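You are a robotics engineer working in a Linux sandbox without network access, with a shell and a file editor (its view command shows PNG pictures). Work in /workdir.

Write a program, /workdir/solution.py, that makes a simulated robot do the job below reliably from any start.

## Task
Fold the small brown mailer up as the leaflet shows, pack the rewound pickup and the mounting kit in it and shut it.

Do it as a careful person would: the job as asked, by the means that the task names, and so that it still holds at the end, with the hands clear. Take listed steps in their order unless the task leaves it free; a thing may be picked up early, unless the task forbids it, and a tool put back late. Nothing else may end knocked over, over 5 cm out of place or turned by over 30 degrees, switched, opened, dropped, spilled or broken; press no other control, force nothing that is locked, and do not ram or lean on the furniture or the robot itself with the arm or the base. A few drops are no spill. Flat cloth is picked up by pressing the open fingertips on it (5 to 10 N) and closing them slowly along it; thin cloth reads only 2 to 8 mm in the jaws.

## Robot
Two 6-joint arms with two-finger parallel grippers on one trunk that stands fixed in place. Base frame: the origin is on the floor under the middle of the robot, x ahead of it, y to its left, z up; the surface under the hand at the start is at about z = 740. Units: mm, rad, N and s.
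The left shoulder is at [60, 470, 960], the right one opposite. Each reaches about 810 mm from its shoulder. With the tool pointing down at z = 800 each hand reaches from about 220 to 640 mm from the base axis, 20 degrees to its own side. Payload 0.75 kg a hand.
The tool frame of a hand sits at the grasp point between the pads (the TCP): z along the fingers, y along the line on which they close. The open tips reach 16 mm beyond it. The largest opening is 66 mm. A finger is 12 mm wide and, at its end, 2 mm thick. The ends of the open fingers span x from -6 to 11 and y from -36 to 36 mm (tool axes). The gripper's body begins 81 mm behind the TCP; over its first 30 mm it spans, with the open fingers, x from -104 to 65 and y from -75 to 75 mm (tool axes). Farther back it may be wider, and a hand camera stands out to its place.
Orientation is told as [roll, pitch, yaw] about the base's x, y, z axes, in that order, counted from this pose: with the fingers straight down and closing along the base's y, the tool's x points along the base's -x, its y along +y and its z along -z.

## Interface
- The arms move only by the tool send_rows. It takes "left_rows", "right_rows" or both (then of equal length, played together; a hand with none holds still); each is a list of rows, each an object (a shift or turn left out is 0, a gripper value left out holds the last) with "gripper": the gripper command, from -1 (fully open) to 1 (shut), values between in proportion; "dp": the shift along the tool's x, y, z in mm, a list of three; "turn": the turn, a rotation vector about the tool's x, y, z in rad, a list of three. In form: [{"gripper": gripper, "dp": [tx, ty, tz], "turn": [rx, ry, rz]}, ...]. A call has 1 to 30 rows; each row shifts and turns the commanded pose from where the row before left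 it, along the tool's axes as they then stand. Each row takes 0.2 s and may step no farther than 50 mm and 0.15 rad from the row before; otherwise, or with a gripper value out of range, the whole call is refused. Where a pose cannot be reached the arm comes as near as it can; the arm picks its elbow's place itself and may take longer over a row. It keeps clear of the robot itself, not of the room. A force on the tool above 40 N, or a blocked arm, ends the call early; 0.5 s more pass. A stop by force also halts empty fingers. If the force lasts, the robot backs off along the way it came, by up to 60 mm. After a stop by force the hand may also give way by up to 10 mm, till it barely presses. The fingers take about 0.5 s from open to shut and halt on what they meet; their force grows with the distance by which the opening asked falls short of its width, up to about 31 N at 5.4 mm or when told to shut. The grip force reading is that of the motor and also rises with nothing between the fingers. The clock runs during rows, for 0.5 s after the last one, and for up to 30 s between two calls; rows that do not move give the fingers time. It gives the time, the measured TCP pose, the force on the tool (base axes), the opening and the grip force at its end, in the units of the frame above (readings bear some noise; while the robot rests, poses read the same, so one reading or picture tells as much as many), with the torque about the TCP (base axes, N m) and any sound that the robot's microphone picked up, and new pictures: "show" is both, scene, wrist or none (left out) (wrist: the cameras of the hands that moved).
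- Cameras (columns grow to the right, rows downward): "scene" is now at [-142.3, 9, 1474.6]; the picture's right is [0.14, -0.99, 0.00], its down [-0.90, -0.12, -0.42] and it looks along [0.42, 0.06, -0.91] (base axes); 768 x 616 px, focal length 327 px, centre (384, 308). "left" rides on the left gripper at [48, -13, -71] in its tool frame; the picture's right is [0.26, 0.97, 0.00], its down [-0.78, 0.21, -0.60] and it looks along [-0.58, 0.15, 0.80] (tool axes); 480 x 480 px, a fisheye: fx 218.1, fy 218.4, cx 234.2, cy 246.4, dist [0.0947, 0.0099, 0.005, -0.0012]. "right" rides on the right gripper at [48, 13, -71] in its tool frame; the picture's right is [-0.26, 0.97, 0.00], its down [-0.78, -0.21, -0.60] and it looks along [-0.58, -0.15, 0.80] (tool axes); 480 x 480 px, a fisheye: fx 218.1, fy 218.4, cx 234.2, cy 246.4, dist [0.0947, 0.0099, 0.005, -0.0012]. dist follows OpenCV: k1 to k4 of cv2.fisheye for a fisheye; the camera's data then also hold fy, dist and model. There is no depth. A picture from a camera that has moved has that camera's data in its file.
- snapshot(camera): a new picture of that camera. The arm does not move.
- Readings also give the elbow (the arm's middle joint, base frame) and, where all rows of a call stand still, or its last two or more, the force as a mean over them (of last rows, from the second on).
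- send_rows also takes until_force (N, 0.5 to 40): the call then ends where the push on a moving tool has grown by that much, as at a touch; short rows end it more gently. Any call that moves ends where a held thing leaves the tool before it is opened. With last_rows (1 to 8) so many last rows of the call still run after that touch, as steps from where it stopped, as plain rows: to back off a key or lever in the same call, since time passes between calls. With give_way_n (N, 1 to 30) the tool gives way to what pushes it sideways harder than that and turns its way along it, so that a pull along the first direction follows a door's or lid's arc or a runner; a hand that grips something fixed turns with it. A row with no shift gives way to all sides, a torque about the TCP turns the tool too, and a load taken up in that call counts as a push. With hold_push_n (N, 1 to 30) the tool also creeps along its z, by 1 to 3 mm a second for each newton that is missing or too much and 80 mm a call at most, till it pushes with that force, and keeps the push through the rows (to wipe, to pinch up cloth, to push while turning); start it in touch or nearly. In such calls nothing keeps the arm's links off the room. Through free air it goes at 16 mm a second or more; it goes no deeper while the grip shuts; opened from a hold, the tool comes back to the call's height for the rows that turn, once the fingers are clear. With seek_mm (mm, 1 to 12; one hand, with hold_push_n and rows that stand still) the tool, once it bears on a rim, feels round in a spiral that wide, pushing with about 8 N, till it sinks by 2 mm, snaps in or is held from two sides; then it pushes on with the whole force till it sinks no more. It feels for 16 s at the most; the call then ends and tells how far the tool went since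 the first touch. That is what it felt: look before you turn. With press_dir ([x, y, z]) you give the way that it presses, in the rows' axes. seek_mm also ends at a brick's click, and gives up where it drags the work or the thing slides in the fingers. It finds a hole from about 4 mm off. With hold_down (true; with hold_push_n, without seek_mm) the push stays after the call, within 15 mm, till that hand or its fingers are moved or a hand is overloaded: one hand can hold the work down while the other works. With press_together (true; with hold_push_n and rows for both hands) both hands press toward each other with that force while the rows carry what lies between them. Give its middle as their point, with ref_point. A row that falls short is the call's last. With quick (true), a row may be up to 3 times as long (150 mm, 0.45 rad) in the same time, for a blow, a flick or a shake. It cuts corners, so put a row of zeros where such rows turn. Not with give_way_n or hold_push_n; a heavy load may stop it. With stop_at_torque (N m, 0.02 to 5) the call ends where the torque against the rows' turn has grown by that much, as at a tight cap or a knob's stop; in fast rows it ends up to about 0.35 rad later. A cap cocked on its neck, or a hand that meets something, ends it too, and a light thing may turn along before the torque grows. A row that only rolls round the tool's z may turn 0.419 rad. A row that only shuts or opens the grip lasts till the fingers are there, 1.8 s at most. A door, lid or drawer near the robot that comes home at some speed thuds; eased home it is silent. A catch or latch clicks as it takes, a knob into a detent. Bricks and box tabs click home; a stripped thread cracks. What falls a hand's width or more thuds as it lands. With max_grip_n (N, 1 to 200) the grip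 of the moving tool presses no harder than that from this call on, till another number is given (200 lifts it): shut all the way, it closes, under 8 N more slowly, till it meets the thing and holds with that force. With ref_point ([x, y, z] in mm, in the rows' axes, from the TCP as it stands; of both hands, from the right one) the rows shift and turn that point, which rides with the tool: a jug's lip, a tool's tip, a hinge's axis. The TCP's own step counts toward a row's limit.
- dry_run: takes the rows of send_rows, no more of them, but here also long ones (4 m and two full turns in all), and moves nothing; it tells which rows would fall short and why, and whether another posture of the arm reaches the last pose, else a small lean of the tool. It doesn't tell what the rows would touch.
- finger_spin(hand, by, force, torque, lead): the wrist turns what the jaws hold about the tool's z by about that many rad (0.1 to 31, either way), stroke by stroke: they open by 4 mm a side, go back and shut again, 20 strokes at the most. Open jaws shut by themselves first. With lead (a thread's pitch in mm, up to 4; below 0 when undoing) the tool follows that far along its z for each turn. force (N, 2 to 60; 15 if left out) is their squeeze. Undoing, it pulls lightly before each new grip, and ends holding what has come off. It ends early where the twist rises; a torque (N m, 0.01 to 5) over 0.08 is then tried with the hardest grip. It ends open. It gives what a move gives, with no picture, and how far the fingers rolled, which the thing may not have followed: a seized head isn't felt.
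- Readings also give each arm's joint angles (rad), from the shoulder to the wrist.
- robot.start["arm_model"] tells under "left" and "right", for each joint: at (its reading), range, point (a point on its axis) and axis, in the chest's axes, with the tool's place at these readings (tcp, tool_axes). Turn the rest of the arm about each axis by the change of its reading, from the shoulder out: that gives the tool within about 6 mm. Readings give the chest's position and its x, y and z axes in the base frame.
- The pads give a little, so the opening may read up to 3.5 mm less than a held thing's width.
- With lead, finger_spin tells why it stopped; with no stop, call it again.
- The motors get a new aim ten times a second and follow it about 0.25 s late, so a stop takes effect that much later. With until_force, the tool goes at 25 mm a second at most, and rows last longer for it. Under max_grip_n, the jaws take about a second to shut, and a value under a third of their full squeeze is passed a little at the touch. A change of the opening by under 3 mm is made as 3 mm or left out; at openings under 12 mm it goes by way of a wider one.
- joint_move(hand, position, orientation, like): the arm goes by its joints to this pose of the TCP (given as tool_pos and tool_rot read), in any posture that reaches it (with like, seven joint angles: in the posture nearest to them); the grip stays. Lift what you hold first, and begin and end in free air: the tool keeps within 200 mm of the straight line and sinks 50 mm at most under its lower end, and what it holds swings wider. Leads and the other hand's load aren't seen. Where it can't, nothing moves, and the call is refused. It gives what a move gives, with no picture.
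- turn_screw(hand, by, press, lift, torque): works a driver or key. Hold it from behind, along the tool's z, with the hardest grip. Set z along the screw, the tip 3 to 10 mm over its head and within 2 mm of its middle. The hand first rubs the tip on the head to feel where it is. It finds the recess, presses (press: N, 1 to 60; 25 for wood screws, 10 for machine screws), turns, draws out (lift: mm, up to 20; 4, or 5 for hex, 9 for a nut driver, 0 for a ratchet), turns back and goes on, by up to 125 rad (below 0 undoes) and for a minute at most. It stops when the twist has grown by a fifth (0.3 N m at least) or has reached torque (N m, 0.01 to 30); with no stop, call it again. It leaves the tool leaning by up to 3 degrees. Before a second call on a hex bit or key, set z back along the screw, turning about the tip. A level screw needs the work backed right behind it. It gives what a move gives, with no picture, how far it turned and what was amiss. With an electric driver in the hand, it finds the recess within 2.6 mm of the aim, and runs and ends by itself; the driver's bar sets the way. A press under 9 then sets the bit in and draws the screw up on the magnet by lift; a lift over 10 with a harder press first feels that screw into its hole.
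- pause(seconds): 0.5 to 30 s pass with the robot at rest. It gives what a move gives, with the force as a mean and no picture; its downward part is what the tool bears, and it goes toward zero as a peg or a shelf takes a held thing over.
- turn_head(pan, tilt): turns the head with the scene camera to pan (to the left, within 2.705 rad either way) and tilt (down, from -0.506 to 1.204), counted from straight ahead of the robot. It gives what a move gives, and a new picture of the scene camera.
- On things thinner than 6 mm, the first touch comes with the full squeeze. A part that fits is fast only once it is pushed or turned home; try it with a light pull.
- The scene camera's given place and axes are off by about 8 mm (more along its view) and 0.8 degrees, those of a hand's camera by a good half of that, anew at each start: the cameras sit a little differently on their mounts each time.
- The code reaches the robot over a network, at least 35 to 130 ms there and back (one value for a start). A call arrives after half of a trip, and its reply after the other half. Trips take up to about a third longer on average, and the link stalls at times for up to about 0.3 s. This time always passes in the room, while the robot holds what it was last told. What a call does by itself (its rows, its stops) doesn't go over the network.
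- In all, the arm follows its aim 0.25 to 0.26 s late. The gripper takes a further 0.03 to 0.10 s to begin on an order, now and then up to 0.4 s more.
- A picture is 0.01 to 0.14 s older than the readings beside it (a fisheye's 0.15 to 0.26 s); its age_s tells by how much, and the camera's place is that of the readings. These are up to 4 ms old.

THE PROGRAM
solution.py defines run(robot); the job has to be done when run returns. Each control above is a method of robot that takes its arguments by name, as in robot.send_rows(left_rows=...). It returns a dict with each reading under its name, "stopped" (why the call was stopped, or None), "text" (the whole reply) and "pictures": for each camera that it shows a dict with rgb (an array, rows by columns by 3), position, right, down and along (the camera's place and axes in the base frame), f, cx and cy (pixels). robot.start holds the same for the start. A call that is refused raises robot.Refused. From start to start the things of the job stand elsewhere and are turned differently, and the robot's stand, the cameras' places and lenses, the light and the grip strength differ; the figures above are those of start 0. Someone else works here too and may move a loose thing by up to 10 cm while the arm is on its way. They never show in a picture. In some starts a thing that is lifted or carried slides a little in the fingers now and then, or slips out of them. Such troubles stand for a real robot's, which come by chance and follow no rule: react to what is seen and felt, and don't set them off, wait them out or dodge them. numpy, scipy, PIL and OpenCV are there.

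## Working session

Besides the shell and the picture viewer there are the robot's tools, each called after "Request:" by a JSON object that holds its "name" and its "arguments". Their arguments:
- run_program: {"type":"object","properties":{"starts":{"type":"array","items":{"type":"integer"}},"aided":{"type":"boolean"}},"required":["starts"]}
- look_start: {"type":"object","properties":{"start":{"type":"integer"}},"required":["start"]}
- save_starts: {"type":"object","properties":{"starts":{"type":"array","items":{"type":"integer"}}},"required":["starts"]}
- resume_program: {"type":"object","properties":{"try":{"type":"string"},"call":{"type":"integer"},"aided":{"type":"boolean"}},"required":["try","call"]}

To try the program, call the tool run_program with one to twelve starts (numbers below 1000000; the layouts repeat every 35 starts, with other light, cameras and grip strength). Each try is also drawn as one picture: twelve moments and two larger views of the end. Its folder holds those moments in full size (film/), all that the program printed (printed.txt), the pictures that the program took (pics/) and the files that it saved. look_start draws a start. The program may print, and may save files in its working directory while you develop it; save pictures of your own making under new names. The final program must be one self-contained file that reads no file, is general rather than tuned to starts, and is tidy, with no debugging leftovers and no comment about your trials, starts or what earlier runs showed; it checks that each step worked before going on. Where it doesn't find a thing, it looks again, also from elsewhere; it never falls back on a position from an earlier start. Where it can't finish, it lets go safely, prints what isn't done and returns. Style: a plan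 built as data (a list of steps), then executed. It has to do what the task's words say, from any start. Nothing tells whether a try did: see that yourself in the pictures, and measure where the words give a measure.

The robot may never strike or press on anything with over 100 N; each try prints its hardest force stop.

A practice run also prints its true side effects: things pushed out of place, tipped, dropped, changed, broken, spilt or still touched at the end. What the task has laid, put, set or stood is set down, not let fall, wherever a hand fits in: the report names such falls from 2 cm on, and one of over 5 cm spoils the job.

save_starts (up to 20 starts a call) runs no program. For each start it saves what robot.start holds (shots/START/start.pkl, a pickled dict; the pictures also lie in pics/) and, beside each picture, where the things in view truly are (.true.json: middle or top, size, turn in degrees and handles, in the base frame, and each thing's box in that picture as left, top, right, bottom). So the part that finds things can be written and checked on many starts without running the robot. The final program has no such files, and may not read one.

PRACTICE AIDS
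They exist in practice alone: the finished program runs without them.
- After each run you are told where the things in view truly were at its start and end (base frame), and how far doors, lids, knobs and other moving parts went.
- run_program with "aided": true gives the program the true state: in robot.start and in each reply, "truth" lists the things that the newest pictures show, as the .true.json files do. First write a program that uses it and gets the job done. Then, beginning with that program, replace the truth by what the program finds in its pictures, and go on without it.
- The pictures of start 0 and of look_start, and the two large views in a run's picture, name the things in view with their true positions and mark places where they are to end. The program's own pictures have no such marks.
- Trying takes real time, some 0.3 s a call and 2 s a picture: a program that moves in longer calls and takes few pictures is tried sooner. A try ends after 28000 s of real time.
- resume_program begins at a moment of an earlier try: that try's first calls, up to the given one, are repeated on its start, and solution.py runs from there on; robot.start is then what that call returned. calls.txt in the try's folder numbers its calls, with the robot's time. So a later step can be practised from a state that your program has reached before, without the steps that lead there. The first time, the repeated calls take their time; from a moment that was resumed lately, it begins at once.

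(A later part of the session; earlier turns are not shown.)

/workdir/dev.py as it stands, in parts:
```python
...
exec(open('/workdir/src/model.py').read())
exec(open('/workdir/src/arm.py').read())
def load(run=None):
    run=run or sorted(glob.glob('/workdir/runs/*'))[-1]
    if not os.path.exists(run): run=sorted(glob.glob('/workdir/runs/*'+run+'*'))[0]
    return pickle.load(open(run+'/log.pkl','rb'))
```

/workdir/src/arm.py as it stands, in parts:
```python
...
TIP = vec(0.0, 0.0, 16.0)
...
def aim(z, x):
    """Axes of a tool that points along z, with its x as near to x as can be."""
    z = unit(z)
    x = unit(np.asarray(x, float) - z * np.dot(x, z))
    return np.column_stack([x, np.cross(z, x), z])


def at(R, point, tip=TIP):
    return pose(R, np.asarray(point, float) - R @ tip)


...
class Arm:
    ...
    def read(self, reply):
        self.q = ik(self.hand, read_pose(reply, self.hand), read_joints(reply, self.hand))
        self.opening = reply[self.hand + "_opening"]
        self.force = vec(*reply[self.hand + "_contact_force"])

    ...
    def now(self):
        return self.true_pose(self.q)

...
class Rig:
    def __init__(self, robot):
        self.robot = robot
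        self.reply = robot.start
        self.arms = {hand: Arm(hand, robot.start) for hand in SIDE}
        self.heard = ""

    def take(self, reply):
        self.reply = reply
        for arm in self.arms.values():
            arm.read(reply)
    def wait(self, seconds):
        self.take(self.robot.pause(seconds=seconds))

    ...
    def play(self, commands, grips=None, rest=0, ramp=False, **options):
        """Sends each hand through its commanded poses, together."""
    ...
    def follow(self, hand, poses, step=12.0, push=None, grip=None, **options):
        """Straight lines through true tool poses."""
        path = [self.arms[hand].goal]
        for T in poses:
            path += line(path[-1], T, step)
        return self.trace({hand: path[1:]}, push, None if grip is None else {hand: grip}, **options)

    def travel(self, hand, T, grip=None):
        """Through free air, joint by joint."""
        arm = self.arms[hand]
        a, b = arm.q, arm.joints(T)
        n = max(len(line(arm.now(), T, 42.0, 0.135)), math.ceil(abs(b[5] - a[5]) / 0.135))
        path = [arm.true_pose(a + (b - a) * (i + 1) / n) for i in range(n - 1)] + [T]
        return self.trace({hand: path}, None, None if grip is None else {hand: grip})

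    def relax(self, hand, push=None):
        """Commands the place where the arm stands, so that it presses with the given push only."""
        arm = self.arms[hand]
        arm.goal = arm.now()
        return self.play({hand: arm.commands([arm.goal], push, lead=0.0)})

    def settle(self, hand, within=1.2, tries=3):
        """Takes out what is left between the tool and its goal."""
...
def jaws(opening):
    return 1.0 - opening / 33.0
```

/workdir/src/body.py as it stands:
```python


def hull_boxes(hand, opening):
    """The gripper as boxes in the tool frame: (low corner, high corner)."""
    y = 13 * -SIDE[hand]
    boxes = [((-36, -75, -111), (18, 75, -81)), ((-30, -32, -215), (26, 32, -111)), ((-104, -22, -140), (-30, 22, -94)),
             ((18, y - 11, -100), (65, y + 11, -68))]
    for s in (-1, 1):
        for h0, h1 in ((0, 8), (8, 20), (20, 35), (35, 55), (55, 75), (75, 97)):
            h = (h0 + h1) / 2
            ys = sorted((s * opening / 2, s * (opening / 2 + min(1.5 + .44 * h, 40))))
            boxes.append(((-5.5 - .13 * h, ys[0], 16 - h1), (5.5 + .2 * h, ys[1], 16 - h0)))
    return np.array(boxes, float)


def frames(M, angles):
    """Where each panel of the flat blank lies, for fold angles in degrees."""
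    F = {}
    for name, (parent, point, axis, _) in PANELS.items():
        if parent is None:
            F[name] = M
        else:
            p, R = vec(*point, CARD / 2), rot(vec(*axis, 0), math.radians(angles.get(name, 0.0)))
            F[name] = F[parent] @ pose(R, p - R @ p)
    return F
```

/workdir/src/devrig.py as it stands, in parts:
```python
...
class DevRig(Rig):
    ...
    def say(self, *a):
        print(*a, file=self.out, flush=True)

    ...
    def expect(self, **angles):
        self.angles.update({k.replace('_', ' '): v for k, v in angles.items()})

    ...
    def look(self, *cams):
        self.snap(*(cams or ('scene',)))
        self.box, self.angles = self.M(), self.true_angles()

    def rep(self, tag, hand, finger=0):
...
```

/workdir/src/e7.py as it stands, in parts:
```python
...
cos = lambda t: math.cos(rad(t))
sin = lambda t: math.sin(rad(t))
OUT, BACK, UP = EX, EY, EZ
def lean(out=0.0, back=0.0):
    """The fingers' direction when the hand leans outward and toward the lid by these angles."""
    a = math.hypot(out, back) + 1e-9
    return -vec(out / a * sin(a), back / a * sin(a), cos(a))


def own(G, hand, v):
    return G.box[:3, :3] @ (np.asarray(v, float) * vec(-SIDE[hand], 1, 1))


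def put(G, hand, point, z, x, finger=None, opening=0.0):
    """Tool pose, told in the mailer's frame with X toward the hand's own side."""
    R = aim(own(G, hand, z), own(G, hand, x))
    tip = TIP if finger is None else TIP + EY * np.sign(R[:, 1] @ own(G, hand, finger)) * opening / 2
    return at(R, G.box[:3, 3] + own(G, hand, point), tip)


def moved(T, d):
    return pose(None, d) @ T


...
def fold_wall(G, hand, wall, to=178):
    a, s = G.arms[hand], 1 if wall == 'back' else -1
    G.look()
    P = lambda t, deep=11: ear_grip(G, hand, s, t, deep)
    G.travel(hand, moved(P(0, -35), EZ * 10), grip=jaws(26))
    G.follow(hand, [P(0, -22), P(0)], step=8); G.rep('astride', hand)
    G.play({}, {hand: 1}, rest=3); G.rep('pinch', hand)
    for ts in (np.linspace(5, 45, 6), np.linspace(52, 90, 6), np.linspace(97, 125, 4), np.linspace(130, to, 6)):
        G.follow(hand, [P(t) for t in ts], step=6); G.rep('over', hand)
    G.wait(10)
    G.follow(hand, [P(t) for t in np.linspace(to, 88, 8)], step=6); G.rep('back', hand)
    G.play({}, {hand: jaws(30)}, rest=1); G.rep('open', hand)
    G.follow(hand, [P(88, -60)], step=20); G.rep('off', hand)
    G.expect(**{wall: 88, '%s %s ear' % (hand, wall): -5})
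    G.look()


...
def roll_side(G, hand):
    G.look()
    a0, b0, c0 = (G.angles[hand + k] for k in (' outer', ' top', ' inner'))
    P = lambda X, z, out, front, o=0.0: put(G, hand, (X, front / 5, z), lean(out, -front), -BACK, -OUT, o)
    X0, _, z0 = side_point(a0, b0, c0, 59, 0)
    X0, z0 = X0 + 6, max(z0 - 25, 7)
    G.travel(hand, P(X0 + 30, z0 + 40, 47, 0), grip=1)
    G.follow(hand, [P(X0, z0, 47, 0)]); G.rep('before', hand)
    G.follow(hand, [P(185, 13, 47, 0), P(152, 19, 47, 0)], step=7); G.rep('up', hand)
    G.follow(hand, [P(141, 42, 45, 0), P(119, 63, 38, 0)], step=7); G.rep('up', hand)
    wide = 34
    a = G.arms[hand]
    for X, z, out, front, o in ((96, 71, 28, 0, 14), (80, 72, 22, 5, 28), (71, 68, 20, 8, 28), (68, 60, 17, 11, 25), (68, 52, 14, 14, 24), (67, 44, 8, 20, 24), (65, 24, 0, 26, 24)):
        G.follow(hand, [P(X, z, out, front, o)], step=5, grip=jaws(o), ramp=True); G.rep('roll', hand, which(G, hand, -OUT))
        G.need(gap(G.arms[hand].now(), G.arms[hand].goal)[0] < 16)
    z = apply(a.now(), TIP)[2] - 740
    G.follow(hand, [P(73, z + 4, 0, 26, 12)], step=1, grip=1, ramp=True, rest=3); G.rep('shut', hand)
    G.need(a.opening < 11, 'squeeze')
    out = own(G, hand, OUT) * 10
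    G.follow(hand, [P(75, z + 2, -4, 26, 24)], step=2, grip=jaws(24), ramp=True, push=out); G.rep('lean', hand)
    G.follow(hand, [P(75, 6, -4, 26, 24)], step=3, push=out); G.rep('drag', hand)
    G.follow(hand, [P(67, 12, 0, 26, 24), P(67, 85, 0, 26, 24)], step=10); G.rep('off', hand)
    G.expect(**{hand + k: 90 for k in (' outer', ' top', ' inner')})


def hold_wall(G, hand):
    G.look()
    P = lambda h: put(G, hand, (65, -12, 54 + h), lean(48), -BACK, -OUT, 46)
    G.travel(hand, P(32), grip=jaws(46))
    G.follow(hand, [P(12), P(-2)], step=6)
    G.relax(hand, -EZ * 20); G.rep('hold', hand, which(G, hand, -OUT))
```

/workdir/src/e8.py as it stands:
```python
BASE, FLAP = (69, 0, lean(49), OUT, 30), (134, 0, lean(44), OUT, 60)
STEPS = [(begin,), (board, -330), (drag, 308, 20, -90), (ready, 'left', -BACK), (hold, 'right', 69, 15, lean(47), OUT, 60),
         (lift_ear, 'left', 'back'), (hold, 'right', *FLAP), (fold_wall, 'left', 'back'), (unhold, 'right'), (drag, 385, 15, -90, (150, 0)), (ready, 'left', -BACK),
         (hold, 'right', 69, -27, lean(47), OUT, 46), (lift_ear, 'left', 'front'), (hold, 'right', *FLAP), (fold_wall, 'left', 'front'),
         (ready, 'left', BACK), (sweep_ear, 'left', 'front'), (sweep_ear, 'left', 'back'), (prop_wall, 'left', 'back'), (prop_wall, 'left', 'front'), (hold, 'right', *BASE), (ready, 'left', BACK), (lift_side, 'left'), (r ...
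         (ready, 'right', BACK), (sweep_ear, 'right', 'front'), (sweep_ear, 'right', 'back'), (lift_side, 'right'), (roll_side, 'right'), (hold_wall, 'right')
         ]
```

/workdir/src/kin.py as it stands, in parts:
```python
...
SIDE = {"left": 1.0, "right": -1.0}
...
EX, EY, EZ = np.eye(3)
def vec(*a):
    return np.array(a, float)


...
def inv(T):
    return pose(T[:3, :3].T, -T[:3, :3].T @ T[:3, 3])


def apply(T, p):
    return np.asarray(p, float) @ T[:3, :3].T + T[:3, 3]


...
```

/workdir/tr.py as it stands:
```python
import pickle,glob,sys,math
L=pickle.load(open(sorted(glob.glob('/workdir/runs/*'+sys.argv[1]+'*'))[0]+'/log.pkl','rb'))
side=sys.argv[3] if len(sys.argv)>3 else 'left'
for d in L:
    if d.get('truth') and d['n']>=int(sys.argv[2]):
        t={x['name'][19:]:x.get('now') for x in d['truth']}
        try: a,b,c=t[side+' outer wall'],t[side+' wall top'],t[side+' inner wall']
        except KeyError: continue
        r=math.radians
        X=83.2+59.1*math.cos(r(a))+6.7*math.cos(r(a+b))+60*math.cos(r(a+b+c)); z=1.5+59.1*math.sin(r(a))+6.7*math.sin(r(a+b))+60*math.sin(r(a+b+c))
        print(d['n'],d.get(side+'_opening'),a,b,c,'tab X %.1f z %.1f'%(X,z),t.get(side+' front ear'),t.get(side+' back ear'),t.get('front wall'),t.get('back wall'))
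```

```bash
cd /workdir
python3 - <<'E'
import re
s=open('src/arm.py').read()
s=s.replace('''        self.heard = ""

    def take(self, reply):
        self.reply = reply
''','''        self.clicks = 0

    def take(self, reply):
        self.reply = reply
        self.clicks += sum(row.count("click") for row in reply["text"].splitlines() if row.startswith("heard"))
''')
open('src/arm.py','w').write(s)
s=open('src/e7.py').read()
s=s.replace('''    z = apply(a.now(), TIP)[2] - 740
    G.follow(hand, [P(73''','''    G.wait(10)
    z, clicks = apply(a.now(), TIP)[2] - 740, G.clicks
    G.follow(hand, [P(73''')
s=s.replace('''G.rep('drag', hand)
    G.follow(hand, [P(67, 12, 0, 26, 24), P(67, 85, 0, 26, 24)], step=10); G.rep('off', hand)
''','''G.rep('drag', hand)
    G.follow(hand, [P(67, 12, 0, 26, 24), P(67, 75, 0, 26, 24)], step=10); G.rep('off', hand)
    if G.clicks == clicks:
        G.follow(hand, [P(62, 70, 30, 12, 46), P(66, 47, 30, 12, 46)], step=6, grip=jaws(46)); G.rep('knuckle', hand)
        G.relax(hand, -EZ * 12); G.rep('press', hand)
        G.follow(hand, [P(62, 75, 30, 12, 46)], step=10); G.rep('off', hand)
''')
i=s.index('def hold_wall')
s=s[:i]+'''def hold_front(G, hand):
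    G.look()
    P = lambda d: moved(put(G, hand, (36, -53, 46), lean(45), -OUT), EZ * d)
    G.travel(hand, P(40), grip=jaws(24))
    G.follow(hand, [P(0)], step=8); G.rep('astride', hand)
    G.play({}, {hand: 1}, rest=3); G.rep('pinch', hand)
    G.relax(hand, -EZ * 10); G.rep('hold', hand)


def free_front(G, hand):
    G.relax(hand)
    G.play({}, {hand: jaws(24)}, rest=1)
    a = G.arms[hand]
    G.follow(hand, [moved(a.goal, EZ * 30), moved(a.goal, EZ * 40 - a.goal[:3, 2] * 80)], step=15); G.rep('free', hand)
'''
open('src/e7.py','w').write(s)
s=open('src/e8.py').read()
s=s.replace("(hold_wall, 'left'), (unhold, 'right')","(ready, 'left', -OUT), (unhold, 'right'), (hold_front, 'left')").replace(", (hold_wall, 'right')",", (free_front, 'left')")
open('src/e8.py','w').write(s)
E
./mk kin.py cam.py model.py body.py arm.py devrig.py e7.py e8.py; ./dry 23 24 26 32 | grep -v board
```

```text
-- 17 sweep_ear   sweep_ear:789 l:lw/rail 0
-- 18 prop_wall   prop_wall:805 l:JOINT5 -3
-- 18 prop_wall   prop_wall:806 l:JOINT5 -3
-- 18 prop_wall   prop_wall:808 l:JOINT5 -3
-- 19 prop_wall   prop_wall:806 l:PLATE 24
-- 20 hold   hold:703 r:rw/rail 0
      before l q [-0.28  0.61  2.09 -1.38  0.85  0.89] tip [-202.   -0.   13.]
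      up l q [-0.41  0.62  2.03 -1.43  0.8   0.8 ] tip [-152.   -0.   19.]
      up l q [-0.55  0.49  1.93 -1.04  0.71  0.26] tip [-119.    0.   63.]
      roll l q [-0.64  0.49  1.8  -0.64  0.72 -0.2 ] tip [-102.   -0.   68.]
      roll l q [-0.73  0.49  1.77 -0.38  0.66 -0.48] tip [-93.   1.  67.]
      roll l q [-0.77  0.5   1.76 -0.26  0.62 -0.62] tip [-84.   2.  63.]
      roll l q [-0.81  0.52  1.75 -0.1   0.6  -0.79] tip [-80.   2.  56.]
      roll l q [-0.85  0.54  1.75  0.06  0.58 -0.95] tip [-80.   3.  49.]
      roll l q [-0.92  0.57  1.73  0.39  0.62 -1.27] tip [-79.   4.  42.]
-- 23 roll_side   roll_side:835 l:tuck/d405 0
      roll l q [-1.    0.65  1.66  0.66  0.73 -1.51] tip [-77.   5.  24.]
      shut l q [-0.99  0.64  1.67  0.66  0.73 -1.51] tip [-79.   5.  28.]
      lean l q [-1.    0.66  1.65  0.67  0.81 -1.48] tip [-87.   5.  27.]
      drag l q [-1.    0.7   1.64  0.69  0.77 -1.52] tip [-87.   5.   7.]
      off l q [-0.99  0.54  1.66  0.59  0.82 -1.41] tip [-79.   5.  75.]
      knuckle l q [-0.73  0.53  1.92 -0.91  0.37  0.02] tip [-86.   2.  35.]
      press l q [-0.73  0.53  1.92 -0.91  0.37  0.02] tip [-86.   2.  35.]
      off l q [-0.73  0.47  1.9  -0.74  0.42 -0.17] tip [-82.   2.  63.]
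-- 25 unhold   unhold:710 r:rw/rail 0
      astride l q [-0.76  0.57  1.95 -1.48  0.6  -1.05] tip [-36. -53.  46.]
      pinch l q [-0.76  0.57  1.95 -1.48  0.6  -1.05] tip [-36. -53.  46.]
      hold l q [-0.76  0.57  1.95 -1.48  0.6  -1.05] tip [-36. -53.  46.]
-- 31 roll_side   roll_side:835 r:tuck/d405 0
      free l q [-0.64  0.24  2.06 -1.14  0.73 -1.36] tip [-93. -53. 142.]
```

```bash
cd /workdir; ./mk -r 040 164 kin.py cam.py model.py body.py arm.py devrig.py e7.py e8.py
```

```text
(no output)
```

Request:
{"name": "resume_program", "arguments": {"try": "040_start7", "call": 164, "aided": true}}

```text
start 7: the program ran to its end; ended at 517 s after 83 calls; force stops 0; side effects: parcel goods was pushed out of place; picture: runs/049_start7/film.png
truly, at the start (base frame, mm): small brown mailer middle [302.0, 68.0, 741.0], turned -88.0 degrees; rewound pickup middle [410.0, -174.0, 756.0], turned 130.0 degrees; small brown mailer inside top [306.0, 68.0, 743.0], turned -88.0 degrees; mounting kit middle [347.0, -226.0, 756.0], turned 130.0 degrees; small brown mailer back wall middle [383.0, 71.0, 741.0], turned to -0.0 degrees (shut 90.0, open 0.0); small brown mailer left back ear middle [378.0, 173.0, 741.0], turned to 0.0 degrees (shut 90.0, open 0.0); small brown mailer left outer wall middle [298.0, 181.0, 741.0], turned to -0.0 degrees (shut 90.0, open 0.0); small brown mailer front wall middle [222.0, 65.0, 741.0], turned to 0.0 degrees (shut 90.0, open 0.0); small brown mailer left wall top middle [297.0, 214.0, 741.0], turned to -0.0 degrees (shut 90.0, open 0.0); small brown mailer left front ear middle [219.0, 168.0, 741.0], turned to -0.0 degrees (shut 90.0, open 0.0); small brown mailer lid middle [463.0, 74.0, 741.0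], turned to -0.0 degrees (shut 90.0, open 0.0); small brown mailer right back ear middle [385.0, -31.0, 741.0], turned to 0.0 degrees (shut 90.0, open 0.0); small brown mailer left lid wing middle [459.0, 167.0, 741.0], turned to 0.0 degrees (shut 90.0, open 0.0); small brown mailer left inner wall middle [296.0, 246.0, 741.0], turned to -0.0 degrees (shut 90.0, open 0.0); small brown mailer right outer wall middle [306.0, -45.0, 741.0], turned to -0.0 degrees (shut 90.0, open 0.0); small brown mailer right front ear middle [226.0, -37.0, 741.0], turned to -0.0 degrees (shut 90.0, open 0.0)
truly, at the end (base frame, mm): small brown mailer middle [386.0, 11.0, 741.0], turned -92.0 degrees; rewound pickup middle [417.0, -301.0, 756.0], turned 118.0 degrees; small brown mailer inside top [390.0, 11.0, 743.0], turned -92.0 degrees; mounting kit middle [346.0, -354.0, 756.0], turned 126.0 degrees; small brown mailer right wall top middle [383.0, -69.0, 801.0], turned to 81.3 degrees (shut 90.0, open 0.0); small brown mailer right lid wing middle [435.0, -84.0, 851.0], turned to 0.0 degrees (shut 90.0, open 0.0); small brown mailer right inner wall middle [383.0, -65.0, 773.0], turned to 97.9 degrees (shut 90.0, open 0.0); small brown mailer right outer wall middle [383.0, -72.0, 771.0], turned to 89.6 degrees (shut 90.0, open 0.0); small brown mailer right front ear middle [353.0, -68.0, 770.0], turned to 89.4 degrees (shut 90.0, open 0.0); small brown mailer lid middle [439.0, 9.0, 850.0], turned to 0.2 degrees (shut 90.0, open 0.0); small brown mailer left wall top middle [389.0, 92.0, 801.0], turned to 81.8 degrees (shut 90.0, open 0.0); small brown mailer back wall middle [438.0, 9.0, 771.0], turned to 89.1 degrees (shut 90.0, open 0.0); small brown mailer front wall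 middle [334.0, 13.0, 771.0], turned to 89.1 degrees (shut 90.0, open 0.0); small brown mailer left lid wing middle [442.0, 103.0, 851.0], turned to 1.4 degrees (shut 90.0, open 0.0); small brown mailer left front ear middle [359.0, 93.0, 770.0], turned to 89.4 degrees (shut 90.0, open 0.0); small brown mailer tuck flap middle [440.0, 9.0, 926.0], turned to -0.0 degrees (shut 90.0, open 0.0)
truly, parts that move: small brown mailer back wall turns from 90 (shut) to 0 (open) degrees: -0 at the start, -0 to 89.5 on the way, 89.1 at the end; small brown mailer left back ear turns from 90 (shut) to 0 (open) degrees: 0 at the start, 0 to 90.3 on the way, 89.4 at the end; small brown mailer left outer wall turns from 90 (shut) to 0 (open) degrees: -0 at the start, -0 to 90.5 on the way, 89.6 at the end; small brown mailer front wall turns from 90 (shut) to 0 (open) degrees: 0 at the start, 0 to 89.9 on the way, 89.1 at the end; small brown mailer left wall top turns from 90 (shut) to 0 (open) degrees: -0 at the start, -0 to 91 on the way, 81.8 at the end; small brown mailer left front ear turns from 90 (shut) to 0 (open) degrees: -0 at the start, -0 to 90.2 on the way, 89.4 at the end; small brown mailer lid turns from 90 (shut) to 0 (open) degrees: -0 at the start, -0 to 1.4 on the way, 0.2 at the end; small brown mailer right back ear turns from 90 (shut) to 0 (open) degrees: 0 at the start, -12.5 to 146.3 on the way, 89.4 at the end
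```

```bash
cd /workdir; ./o 170 | grep -v " up  \| before\| roll  "; python3 tr.py 049 176 | head -12
```

```text
-- 23 roll_side ['left'] from call 164 t 324.3
178 shut    l at -79 5 29 err -1 -1 -2 F 13 8 -9 op 8/23 | li=110 lo=90 lt=70 | 385 8 -91  lo/+0 lt/+3 li/-2
179 lean    l at -88 6 28 err -4 3 -1 F -1 -5 5 op 25/3 |  | 387 11 -92  li/-0
   !! 180  ['heard: click']
180 drag    l at -87 8 10 err -4 5 3 F 7 -1 7 op 24/2 | li=98 lt=82 | 387 11 -92  lid/d405 li/-0 lw/d405
181 off     l at -75 1 76 err 1 -1 1 F -1 0 -8 op 24/0 |  | 387 11 -92  
-- 24 ready ['left', v] from call 181 t 363.9
-- 25 unhold ['right'] from call 182 t 367.2
-- 26 hold_front ['left'] from call 183 t 369.0
186 astride l at -36 -53 46 err 0 -0 -0 F -7 -8 8 op 24/0 | front=88 | 387 11 -92  
187 pinch   l at -35 -53 46 err 1 0 -0 F -7 -6 4 op 2/31 |  | 387 11 -92  front/-0
188 hold    l at -36 -52 45 err 0 0 -0 F 2 -1 7 op 2/31 |  | 386 11 -92  front/+2
-- 27 ready ['right', v] from call 188 t 374.6
-- 28 sweep_ear ['right', 'front'] from call 189 t 377.9
194 behind  r at 103 -81 15 err -0 -3 1 F 8 -6 6 op 0/24 |  | 386 11 -92  PLATE24
195 sweep   r at 102 -26 12 err -0 -3 -0 F 9 -9 6 op 0/24 | rfe=59 | 386 11 -92  rfe/-0
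196 sweep   r at 56 -25 16 err 0 1 0 F 4 -1 -9 op 0/25 | rfe=134 | 386 11 -92  rfe/-0
198 off     r at 144 -20 64 err -1 -1 2 F -7 9 -8 op 0/25 | rfe=80 | 386 11 -92  
-- 29 sweep_ear ['right', 'back'] from call 198 t 415.9
201 behind  r at 103 79 13 err 0 -0 -0 F 9 -10 6 op 0/24 |  | 386 11 -92  rw/rail
202 sweep   r at 103 24 14 err 1 1 1 F -6 11 -10 op 0/24 | rbe=52 | 386 11 -92  rbe/-0
203 sweep   r at 56 24 16 err 0 -3 -0 F 11 -9 6 op 0/24 | back=90 rbe=143 | 386 11 -92  
205 off     r at 145 12 62 err -0 -0 0 F -8 9 -8 op 0/24 | rbe=87 rfe=73 | 386 11 -92  
-- 30 lift_side ['right'] from call 205 t 437.9
211 down    r at 212 -23 -1 err 0 -0 -0 F -1 3 -0 op 66/0 |  | 386 11 -92  ro/-0 rt/-0
      pushed back 7 7 7 7 7 6 6 5 4 2 3 1
225 lifted  r at 159 -23 54 err 2 0 1 F 14 -9 3 op 42/0 | ri=54 rt=24 | 386 13 -92  ri/+0
226 let go  r at 160 -24 88 err 1 -1 2 F 2 -1 -9 op 42/0 | ri=23 rt=8 | 386 13 -92  
-- 31 roll_side ['right'] from call 227 t 472.9
241 shut    r at 79 1 29 err 0 -4 -3 F -13 6 -12 op 8/23 | ri=110 rt=70 | 387 13 -92  ro/-3 rt/-3 ri/+0 rbe/-0 rfe/-1
242 lean    r at 87 2 30 err 2 -3 -1 F 5 -9 4 op 25/4 | ri=104 rt=76 | 386 11 -92  tuck/d405 ri/+0
   !! 243  ['heard: click']
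243 drag    r at 87 8 11 err 1 3 4 F 1 -7 9 op 25/3 | ri=99 rt=81 | 386 11 -92  lid/d405 tuck/d405 ri/+0 rw/d405
244 off     r at 78 6 75 err 1 0 0 F 3 -0 -8 op 24/0 |  | 386 11 -92  
-- 32 free_front ['left'] from call 244 t 513.3
247 free    l at -92 -53 142 err -0 -1 0 F 7 9 -7 op 24/0 |  | 386 11 -92  
176 24.8 88.8 90.9 68.7 tab X 55.7 z 4.8 89.2 89.3 83.5 85.1
177 24.8 88.8 91.0 67.8 tab X 54.9 z 5.1 89.2 89.3 83.7 85.1
178 8.3 89.9 70.1 109.9 tab X 76.9 z 2.9 89.5 89.5 83.7 85.1
179 24.8 89.9 70.6 109.7 tab X 77.2 z 2.8 89.5 89.5 None 85.1
180 24.5 89.6 82.0 98.4 tab X 77.0 z 1.6 89.4 89.4 None 88.0
181 23.8 89.6 81.8 97.4 tab X 75.7 z 1.6 89.4 89.4 None None
185 23.8 89.6 81.8 97.4 tab X 75.7 z 1.6 89.4 89.4 88.4 None
186 23.8 89.6 81.8 97.4 tab X 75.7 z 1.6 89.4 89.4 88.4 None
187 2.5 89.6 81.8 97.4 tab X 75.7 z 1.6 89.4 89.4 88.8 None
188 2.5 89.6 81.8 97.4 tab X 75.7 z 1.6 89.4 89.4 88.9 None
189 2.5 89.6 81.8 97.4 tab X 75.7 z 1.6 89.4 89.4 88.9 88.4
190 None 89.6 81.8 97.4 tab X 75.7 z 1.6 89.4 89.4 88.9 88.4
```

```bash
cd /workdir
cat >> src/e7.py <<'E'


def sweep_wing(G, hand, to=143):
    name = hand + ' wing'
    G.look()

    def P(phi):
        e, m = OUT * cos(phi) - BACK * sin(phi), OUT * sin(phi) + BACK * cos(phi)
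        return put(G, hand, vec(72, 52.5 - 3 * cos(phi) * (phi > 10), 94) + e * 31 + m * (2.5 + 4.5 * abs(cos(phi))), lean(58), -BACK)
    phi = G.angles[name] - 30
    back = lambda T, d: moved(T, -T[:3, 2] * d)
    G.travel(hand, back(P(phi), 60), grip=1)
    G.follow(hand, [P(phi)], step=12); G.rep('behind', hand)
    for ps in (np.linspace(phi, 30, 5)[1:], np.linspace(40, 80, 4), np.linspace(92, to, 5)):
        G.follow(hand, [P(p) for p in ps], step=8); G.rep('sweep', hand)
    G.wait(10)
    G.follow(hand, [P(p) for p in np.linspace(to, 75, 6)] + [back(P(75), 70)], step=15); G.rep('off', hand)
    G.expect(**{name: 87})


def park(G, hand):
    G.travel(hand, at(aim(-EZ, -EY * SIDE[hand]), (330, 260 * SIDE[hand], 900)))


def pack(G, name, X, force):
    hand, a = 'right', G.arms['right']
    G.look()
    t = G.truth[name]
    width = t['size'][1]
    u = vec(cos(t['yaw']), sin(t['yaw']), 0)
    u = u * np.sign(u @ vec(1, .3, 0))
    A = at(aim(u * sin(20) - EZ * cos(20), u), (*t['centre'][:2], 753))
    if G.dry:
        A[1, 3] -= 130
    G.travel(hand, moved(A, EZ * 60), grip=jaws(width + 24))
    G.follow(hand, [moved(A, EZ * 20), A], step=8); G.settle(hand); G.rep('astride', hand)
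    G.play({}, {hand: 1}, rest=5, max_grip_n=force); G.rep('grip', hand)
    G.follow(hand, [moved(A, EZ * 75)], step=15); G.rep('lift', hand)
    B = put(G, hand, (X, 3, 8), lean(0, -20), BACK)
    G.travel(hand, moved(B, EZ * 75 - own(G, hand, BACK) * 4)); G.rep('above', hand)
    G.follow(hand, [moved(B, EZ * 10)], step=10); G.settle(hand)
    G.follow(hand, [moved(B, -EZ * 1.5)], step=4); G.rep('down', hand)
    G.play({}, {hand: jaws(width + 8)}, rest=2, max_grip_n=200)
    G.follow(hand, [moved(B, EZ * 25), moved(B, EZ * 85 - own(G, hand, BACK) * 15)], step=12); G.rep('off', hand)
    G.look()
    G.say(name, apply(inv(G.box), G.truth[name]['centre']).round(), G.truth[name]['yaw'], G.truth[name]['tilt'])


def tuck_grip(G, hand, lid, tuck, deep=9):
    t = G.angles['back'] + lid
    hinge = vec(0, 51.5, 1.5) + vec(0, cos(G.angles['back']), sin(G.angles['back'])) * 58.9 + vec(0, cos(t), sin(t)) * 99.7
    e = vec(0, cos(t + tuck), sin(t + tuck))
    return put(G, hand, hinge + e * 24 + OUT * (66 - deep), -OUT * cos(10) + e * sin(10), e)


def shut(G):
    hand, other = 'left', 'right'
    G.look()
    t0 = G.angles['lid']
    P = lambda lid, tuck, deep=9: tuck_grip(G, hand, lid, tuck, deep)
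    G.travel(hand, P(t0, 0, -60), grip=jaws(30))
    G.follow(hand, [P(t0, 0)], step=10); G.settle(hand); G.rep('astride', hand)
    G.play({}, {hand: 1}, rest=3); G.rep('pinch', hand)
    for ts in (np.linspace(8, 48, 6), np.linspace(56, 96, 6)):
        G.follow(hand, [P(t0, t) for t in ts], step=8); G.rep('twist', hand)
    for ts in (np.linspace(t0, 20, 5), np.linspace(24, 40, 5), np.linspace(44, 56, 4), np.linspace(58, 65, 4)):
        G.follow(hand, [P(t, np.interp(t, [t0, 45], [96, 111])) for t in ts], step=6); G.rep('lower', hand)
    G.expect(lid=65, tuck=111)
    G.look()
    Q = lambda t, off: put(G, other, vec(15, 52.5, 60.4) + vec(0, -sin(t), cos(t)) * 80 + vec(0, cos(t), sin(t)) * off, lean(25), -BACK)
    G.travel(other, moved(Q(65, 5), EZ * 35), grip=1)
    G.follow(other, [Q(65, 3)], step=8); G.rep('on lid', other)
    G.play({}, {hand: jaws(12)}, rest=1); G.rep('open', hand)
    G.follow(hand, [P(65, 111, -50)], step=10); G.rep('away', hand)
    for ts in ((70, 75, 80), (84, 88, 91)):
        G.follow(other, [Q(t, 2) for t in ts], step=4); G.rep('press', other)
    G.relax(other, -EZ * 12); G.rep('home', other)
    G.wait(8)
    G.follow(other, [moved(Q(90, 2), EZ * 60)], step=12); G.rep('off', other)
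    G.expect(lid=90, tuck=90)
    G.wait(10)
    G.look('scene', 'left', 'right'); G.rep('end', other)
E
python3 - <<'E'
s=open('/workdir/src/e8.py').read()
s=s.replace(", (free_front, 'left')",""",
         (ready, 'right', -BACK), (sweep_wing, 'right'), (free_front, 'left'), (ready, 'left', -BACK), (ready, 'right', -OUT), (hold_front, 'right'), (sweep_wing, 'left'), (park, 'left'),
         (free_front, 'right'), (pack, 'mounting kit', -19, 8), (pack, 'rewound pickup', 30, 12), (park, 'right'), (shut,)""")
open('/workdir/src/e8.py','w').write(s)
E
./mk kin.py cam.py model.py body.py arm.py devrig.py e7.py e8.py; ./dry 33 41 42 44 | sed -n '/-- 31/,$p'
```

```text
-- 31 roll_side   roll_side:835 r:tuck/d405 0
      behind r q [ 0.46  0.67  1.66  1.43  0.89 -0.59] tip [96. 74. 94.]
      sweep r q [ 0.48  0.6   1.81  1.51  0.86 -0.69] tip [102.  40.  94.]
      sweep r q [ 0.55  0.59  1.83  1.57  0.82 -0.71] tip [81. 22. 94.]
      sweep r q [ 0.6   0.64  1.72  1.55  0.79 -0.63] tip [51. 31. 94.]
      off r q [ 0.41  0.44  1.95  1.44  0.92 -0.67] tip [143.  23. 131.]
      astride r q [ 0.6   0.34  2.32 -0.68  0.57 -1.08] tip [371. -38.  13.]
      grip r q [ 0.6   0.34  2.32 -0.68  0.57 -1.08] tip [371. -38.  13.]
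      lift r q [ 0.6   0.11  2.28 -0.48  0.79 -1.33] tip [371. -38.  88.]
-- 41 pack   pack:905 r:tuck/cam 0
      above r q [ 1.1   0.88  0.94 -0.32  1.18 -1.95] tip [-19.  -1.  83.]
      down r q [ 1.09  1.01  0.96 -0.34  1.04 -1.9 ] tip [-19.   3.   7.]
      off r q [ 1.12  0.85  0.97 -0.32  1.19 -1.93] tip [-19. -12.  93.]
-- 42 pack   pack:900 r:tuck/cam 0 r:lid/-5 0 r:tuck/-5 0 r:rw/-4 0
      astride r q [ 0.62  0.5   1.99 -0.54  0.71 -1.23] tip [319.  25.  13.]
      grip r q [ 0.62  0.5   1.99 -0.54  0.71 -1.23] tip [319.  25.  13.]
      lift r q [ 0.62  0.31  1.96 -0.43  0.9  -1.38] tip [319.  25.  88.]
-- 42 pack   pack:905 r:rw/-4 0
      above r q [ 1.06  0.72  1.26 -0.34  1.02 -1.93] tip [30. -1. 83.]
      down r q [ 1.05  0.85  1.28 -0.38  0.88 -1.87] tip [30.  3.  7.]
-- 42 pack   pack:909 r:rt/+4 0 r:ri/+4 0
      off r q [ 1.08  0.68  1.28 -0.34  1.04 -1.92] tip [ 30. -12.  93.]
      astride l q [-0.44  0.79  1.71 -2.01  1.51 -0.67] tip [-57.  58. 184.]
      pinch l q [-0.44  0.79  1.71 -2.01  1.51 -0.67] tip [-57.  58. 184.]
      twist l q [-0.43  0.8   1.67 -1.86  1.53  0.11] tip [-57.  40. 177.]
      twist l q [-0.43  0.78  1.66 -1.73  1.45  0.89] tip [-57.  33. 158.]
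      lower l q [-0.47  0.71  1.82 -1.75  1.37  1.44] tip [-57.   2. 143.]
      lower l q [-0.51  0.69  1.95 -1.83  1.3   2.01] tip [-57. -21. 119.]
      lower l q [-0.54  0.72  2.02 -1.92  1.27  2.43] tip [-57. -33.  96.]
      lower l q [-0.55  0.75  2.04 -1.98  1.28  2.64] tip [-57. -38.  82.]
      on lid r q [0.88 0.61 1.44 0.41 0.8  0.62] tip [ 15. -19.  97.]
      open l q [-0.55  0.75  2.04 -1.98  1.28  2.64] tip [-57. -38.  82.]
      away l q [-0.4   0.72  2.14 -1.85  1.35  2.7 ] tip [-116.  -38.   82.]
      press r q [0.89 0.63 1.48 0.43 0.74 0.6 ] tip [ 15. -26.  76.]
      press r q [0.89 0.65 1.49 0.45 0.7  0.58] tip [ 15. -28.  61.]
      home r q [0.89 0.65 1.49 0.45 0.7  0.58] tip [ 15. -28.  61.]
      off r q [0.89 0.55 1.44 0.39 0.84 0.66] tip [ 15. -28. 122.]
      end r q [0.89 0.55 1.44 0.39 0.84 0.66] tip [ 15. -28. 122.]
```

```bash
cd /workdir; python3 - <<'E'
s=open('/workdir/src/e7.py').read()
s=s.replace("""    G.travel(hand, moved(B, EZ * 75 - own(G, hand, BACK) * 4)); G.rep('above', hand)
    G.follow(hand, [moved(B, EZ * 10)], step=10)""","""    via = [moved(B, own(G, hand, d)) for d in ((130 - X, -50, 80), (0, -50, 78), (0, -3, 76))]
    G.travel(hand, via[0])
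    G.follow(hand, via[1:], step=25); G.rep('above', hand)
    G.follow(hand, [moved(B, EZ * 10)], step=10)""")
s=s.replace("""moved(B, EZ * 85 - own(G, hand, BACK) * 15)], step=12)""","""moved(B, own(G, hand, (0, -15, 66))), via[1], via[0]], step=20)""")
open('/workdir/src/e7.py','w').write(s)
s=open('/workdir/src/e8.py').read()
s=s.replace("-19, 8","-21, 8").replace("30, 12","27, 12").replace("(free_front, 'right'), (pack","(free_front, 'right'), (park, 'right'), (pack")
open('/workdir/src/e8.py','w').write(s)
E
./mk kin.py cam.py model.py body.py arm.py devrig.py e7.py e8.py; ./dry | sed -n '/-- 31/,$p';  ./mk -r 049 244 kin.py cam.py model.py body.py arm.py devrig.py e7.py e8.py; python3 - <<'E'
import pickle
L=pickle.load(open('/workdir/runs/049_start7/log.pkl','rb'))
print([(d['call'],d['tag']) for d in L if 'call' in d])
E
```

```text
-- 31 roll_side   roll_side:835 r:tuck/d405 0
[(181, '23 roll_side'), (182, '24 ready'), (183, '25 unhold'), (188, '26 hold_front'), (189, '27 ready'), (198, '28 sweep_ear'), (205, '29 sweep_ear'), (227, '30 lift_side'), (244, '31 roll_side'), (247, '32 free_front')]
```

Request:
{"name": "resume_program", "arguments": {"try": "049_start7", "call": 244, "aided": true}}

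```text
start 7: the program ran to its end; ended at 676 s after 78 calls; force stops 0; side effects: parcel goods was pushed out of place; pickup mailer flap is still touched; picture: runs/050_start7/film.png
truly, at the start (base frame, mm): small brown mailer middle [302.0, 68.0, 741.0], turned -88.0 degrees; rewound pickup middle [410.0, -174.0, 756.0], turned 130.0 degrees; small brown mailer inside top [306.0, 68.0, 743.0], turned -88.0 degrees; mounting kit middle [347.0, -226.0, 756.0], turned 130.0 degrees; small brown mailer back wall middle [383.0, 71.0, 741.0], turned to -0.0 degrees (shut 90.0, open 0.0); small brown mailer left back ear middle [378.0, 173.0, 741.0], turned to 0.0 degrees (shut 90.0, open 0.0); small brown mailer left outer wall middle [298.0, 181.0, 741.0], turned to -0.0 degrees (shut 90.0, open 0.0); small brown mailer front wall middle [222.0, 65.0, 741.0], turned to 0.0 degrees (shut 90.0, open 0.0); small brown mailer left wall top middle [297.0, 214.0, 741.0], turned to -0.0 degrees (shut 90.0, open 0.0); small brown mailer left front ear middle [219.0, 168.0, 741.0], turned to -0.0 degrees (shut 90.0, open 0.0); small brown mailer lid middle [463.0, 74.0, 741.0], turned to -0.0 degrees (shut 90.0, open 0.0); small brown mailer right back ear middle [385.0, -31.0, 741.0], turned to 0.0 degrees (shut 90.0, open 0.0); small brown mailer left lid wing middle [459.0, 167.0, 741.0], turned to 0.0 degrees (shut 90.0, open 0.0); small brown mailer left inner wall middle [296.0, 246.0, 741.0], turned to -0.0 degrees (shut 90.0, open 0.0); small brown mailer right outer wall middle [306.0, -45.0, 741.0], turned to -0.0 degrees (shut 90.0, open 0.0); small brown mailer right front ear middle [226.0, -37.0, 741.0], turned to -0.0 degrees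 (shut 90.0, open 0.0)
truly, at the end (base frame, mm): small brown mailer middle [416.0, 11.0, 742.0], turned -92.0 degrees; rewound pickup middle [413.0, -15.0, 752.0], turned 177.0 degrees; small brown mailer inside top [420.0, 11.0, 744.0], turned -92.0 degrees; mounting kit middle [415.0, 30.0, 751.0], turned 178.0 degrees; small brown mailer left lid wing middle [437.0, 87.0, 845.0], turned to 77.0 degrees (shut 90.0, open 0.0); small brown mailer tuck flap middle [424.0, 10.0, 917.0], turned to 29.5 degrees (shut 90.0, open 0.0); small brown mailer lid middle [454.0, 9.0, 850.0], turned to 12.6 degrees (shut 90.0, open 0.0); small brown mailer left wall top middle [419.0, 91.0, 802.0], turned to 81.9 degrees (shut 90.0, open 0.0); small brown mailer left inner wall middle [419.0, 87.0, 773.0], turned to 97.3 degrees (shut 90.0, open 0.0); small brown mailer left outer wall middle [419.0, 94.0, 772.0], turned to 89.6 degrees (shut 90.0, open 0.0); small brown mailer back wall middle [466.0, 9.0, 772.0], turned to 91.0 degrees (shut 90.0, open 0.0); small brown mailer right lid wing middle [430.0, -67.0, 845.0], turned to 77.1 degrees (shut 90.0, open 0.0); small brown mailer front wall middle [364.0, 13.0, 771.0], turned to 89.7 degrees (shut 90.0, open 0.0); small brown mailer right wall top middle [412.0, -69.0, 802.0], turned to 81.4 degrees (shut 90.0, open 0.0); order board middle [376.0, -332.0, 744.0], turned 126.0 degrees; small brown mailer right inner wall middle [412.0, -66.0, 773.0], turned to 97.9 degrees (shut 90.0, open 0.0)
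truly, parts that move: small brown mailer back wall turns from 90 (shut) to 0 (open) degrees: -0 at the start, -0 to 91 on the way, 91 at the end; small brown mailer left back ear turns from 90 (shut) to 0 (open) degrees: 0 at the start, 0 to 90.3 on the way, 89.5 at the end; small brown mailer left outer wall turns from 90 (shut) to 0 (open) degrees: -0 at the start, -0 to 90.5 on the way, 89.6 at the end; small brown mailer front wall turns from 90 (shut) to 0 (open) degrees: 0 at the start, 0 to 89.9 on the way, 89.7 at the end; small brown mailer left wall top turns from 90 (shut) to 0 (open) degrees: -0 at the start, -0 to 91 on the way, 81.9 at the end; small brown mailer left front ear turns from 90 (shut) to 0 (open) degrees: -0 at the start, -0 to 90.2 on the way, 89.4 at the end; small brown mailer lid turns from 90 (shut) to 0 (open) degrees: -0 at the start, -2 to 12.6 on the way, 12.6 at the end; small brown mailer right back ear turns from 90 (shut) to 0 (open) degrees: 0 at the start, -12.5 to 146.3 on the way, 89.4 at the end
```

```bash
cd /workdir; ./o 170
```

```text
-- 32 ready ['right', v] from call 244 t 513.3
-- 33 sweep_wing ['right'] from call 245 t 515.5
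248 behind  r at 96 71 95 err -0 -3 1 F 9 -11 5 op 0/24 | back=89 front=89 lbe=89 lfe=89 li=97 lo=90 lt=82 rbe=89 rfe=89 ri=98 ro=90 rt=81 | 386 11 -92  
249 sweep   r at 103 45 96 err 2 3 2 F -4 15 -7 op 0/24 | rw=15 | 385 11 -93  rw/+2
250 sweep   r at 82 26 94 err 2 1 0 F 10 -8 4 op 0/24 | rw=70 | 385 11 -93  rw/+0
251 sweep   r at 54 25 93 err -0 -3 -1 F 11 -12 4 op 0/24 | rw=128 | 387 13 -91  rw/+0
253 off     r at 144 18 132 err -2 -0 1 F -7 12 -8 op 0/24 | rw=77 | 387 14 -91  
-- 34 free_front ['left'] from call 253 t 538.0
256 free    l at -92 -53 142 err -0 -1 -0 F 8 8 -6 op 24/0 |  | 388 14 -91  
-- 35 ready ['left', v] from call 256 t 542.2
-- 36 ready ['right', v] from call 257 t 545.2
-- 37 hold_front ['right'] from call 258 t 549.9
261 astride r at 36 -55 46 err 0 -2 -0 F 6 -6 6 op 24/0 |  | 388 14 -91  
262 pinch   r at 36 -53 46 err 0 -2 -0 F 5 -3 5 op 2/31 |  | 387 14 -91  front/+1
263 hold    r at 36 -53 46 err -0 0 0 F -3 6 8 op 2/31 |  | 387 14 -91  front/+1
-- 38 sweep_wing ['left'] from call 263 t 555.7
266 behind  l at -98 72 94 err -2 -1 0 F -6 -10 5 op 0/22 |  | 386 14 -91  
267 sweep   l at -106 42 96 err -4 2 2 F 3 15 -7 op 0/21 | lw=19 | 386 14 -91  lw/-1
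268 sweep   l at -84 25 95 err -4 2 1 F -7 -5 2 op 0/21 | lw=68 | 386 14 -91  lw/+0
269 sweep   l at -55 28 93 err -1 -1 -1 F -9 -11 5 op 0/21 | lw=128 | 387 12 -92  lw/-0
271 off     l at -145 18 132 err 0 -2 1 F 6 12 -8 op 0/22 | lw=77 | 387 12 -92  
-- 39 park ['left'] from call 271 t 577.6
-- 40 free_front ['right'] from call 272 t 582.7
275 free    r at 91 -54 144 err -1 -2 1 F -10 9 -5 op 24/0 |  | 387 12 -92  
-- 41 park ['right'] from call 275 t 586.9
-- 42 pack ['mounting kit', -21, 8] from call 276 t 589.3
283 astride r at 366 -27 15 err -1 0 2 F -1 0 -9 op 64/0 |  | 387 12 -92  
284 grip    r at 367 -26 16 err -1 1 3 F -2 2 0 op 40/6 |  | 387 12 -92  
285 lift    r at 365 -30 88 err -2 -3 0 F 2 -2 -10 op 40/6 |  | 387 12 -92  
287 above   r at -20 -3 85 err 1 -3 1 F 24 -10 -0 op 40/6 |  | 387 12 -92  
290 down    r at -21 3 10 err -0 -0 4 F 19 -9 6 op 40/6 |  | 387 12 -92  
292 off     r at 129 -48 89 err -1 -0 1 F -13 7 -4 op 48/0 |  | 387 12 -92  
mounting kit [-20.  -1.  11.] 179.0 0
-- 43 pack ['rewound pickup', 27, 12] from call 293 t 621.9
299 astride r at 311 43 16 err -0 1 3 F 8 -11 4 op 48/0 |  | 387 12 -92  
300 grip    r at 312 44 15 err -0 3 2 F 2 -3 4 op 17/12 |  | 387 12 -92  
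301 lift    r at 311 39 89 err -0 -3 1 F 2 -1 -8 op 17/12 |  | 387 12 -92  
303 above   r at 28 -4 84 err 1 -4 0 F 17 -9 -1 op 17/12 |  | 387 12 -92  
307 down    r at 26 2 10 err -1 -1 3 F 2 -1 7 op 18/12 |  | 387 12 -92  
309 off     r at 129 -49 90 err -1 -2 2 F -14 6 -4 op 30/0 |  | 387 12 -92  
rewound pickup [25. -1. 11.] 177.0 0
-- 44 park ['right'] from call 310 t 647.9
-- 45 shut [] from call 312 t 661.3
317 astride l at -57 57 184 err -0 0 0 F 7 12 -9 op 30/0 |  | 387 12 -92  
318 pinch   l at -57 56 185 err -0 0 1 F 4 6 -2 op 2/31 |  | 388 12 -92  tuck/-0
319 twist   l at -57 9 176 err -0 -2 -0 F -2 -8 3 op 2/31 | lid=12 tuck=29 | 416 11 -92 1 tuck/-0
FAILED blank moved
```

```bash
cd /workdir
python3 - <<'E'
s=open('/workdir/src/e7.py').read()
s=s.replace("def sweep_wing(G, hand, to=143):","def sweep_wing(G, hand, to=160):")
s=s.replace("""    for ts in (np.linspace(8, 48, 6), np.linspace(56, 96, 6)):
        G.follow(hand, [P(t0, t) for t in ts], step=8); G.rep('twist', hand)
    for ts in (np.linspace(t0, 20, 5), np.linspace(24, 40, 5), np.linspace(44, 56, 4), np.linspace(58, 65, 4)):
        G.follow(hand, [P(t, np.interp(t, [t0, 45], [96, 111])) for t in ts], step=6); G.rep('lower', hand)
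""","""    for ts in (np.linspace(8, 48, 6), np.linspace(56, 96, 6), np.linspace(104, 120, 3)):
        G.follow(hand, [P(t0 + t / 8, t) for t in ts], step=8); G.rep('twist', hand)
    G.follow(hand, [P(20, 120)], step=8); G.rep('twist', hand)
    G.wait(8)
    G.follow(hand, [P(22, 111)], step=8); G.rep('twist', hand)
    free_front(G, other)
    for ts in (np.linspace(26, 40, 5), np.linspace(44, 56, 4), np.linspace(58, 65, 4)):
        G.follow(hand, [P(t, 111) for t in ts], step=6); G.rep('lower', hand)
""")
s=s.replace("""moved(a.goal, EZ * 30), moved(a.goal, EZ * 40 - a.goal[:3, 2] * 80)""","""moved(a.goal, EZ * 15 - a.goal[:3, 2] * 15), moved(a.goal, EZ * 20 - a.goal[:3, 2] * 100)""")
open('/workdir/src/e7.py','w').write(s)
s=open('/workdir/src/e8.py').read()
i=s.index("(ready, 'right', -BACK), (sweep_wing")
s=s[:i]+"""(ready, 'right', -BACK), (sweep_wing, 'right'), (free_front, 'left'), (park, 'left'), (park, 'right'), (pack, 'mounting kit', -21, 8), (pack, 'rewound pickup', 27, 12),
         (ready, 'right', -OUT), (hold_front, 'right'), (ready, 'left', -BACK), (sweep_wing, 'left'), (shut,)]
"""
open('/workdir/src/e8.py','w').write(s)
E
./mk kin.py cam.py model.py body.py arm.py devrig.py e7.py e8.py; ./dry | sed -n '/-- 31/,$p';  ./mk -r 049 244 kin.py cam.py model.py body.py arm.py devrig.py e7.py e8.py
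```

```text
-- 31 roll_side   roll_side:835 r:tuck/d405 0
-- 33 sweep_wing   sweep_wing:880 r:rw/-5 0
-- 33 sweep_wing   sweep_wing:882 r:rw/-5 0
-- 42 sweep_wing   sweep_wing:880 l:lw/+5 0
-- 42 sweep_wing   sweep_wing:882 l:lw/+5 0
```

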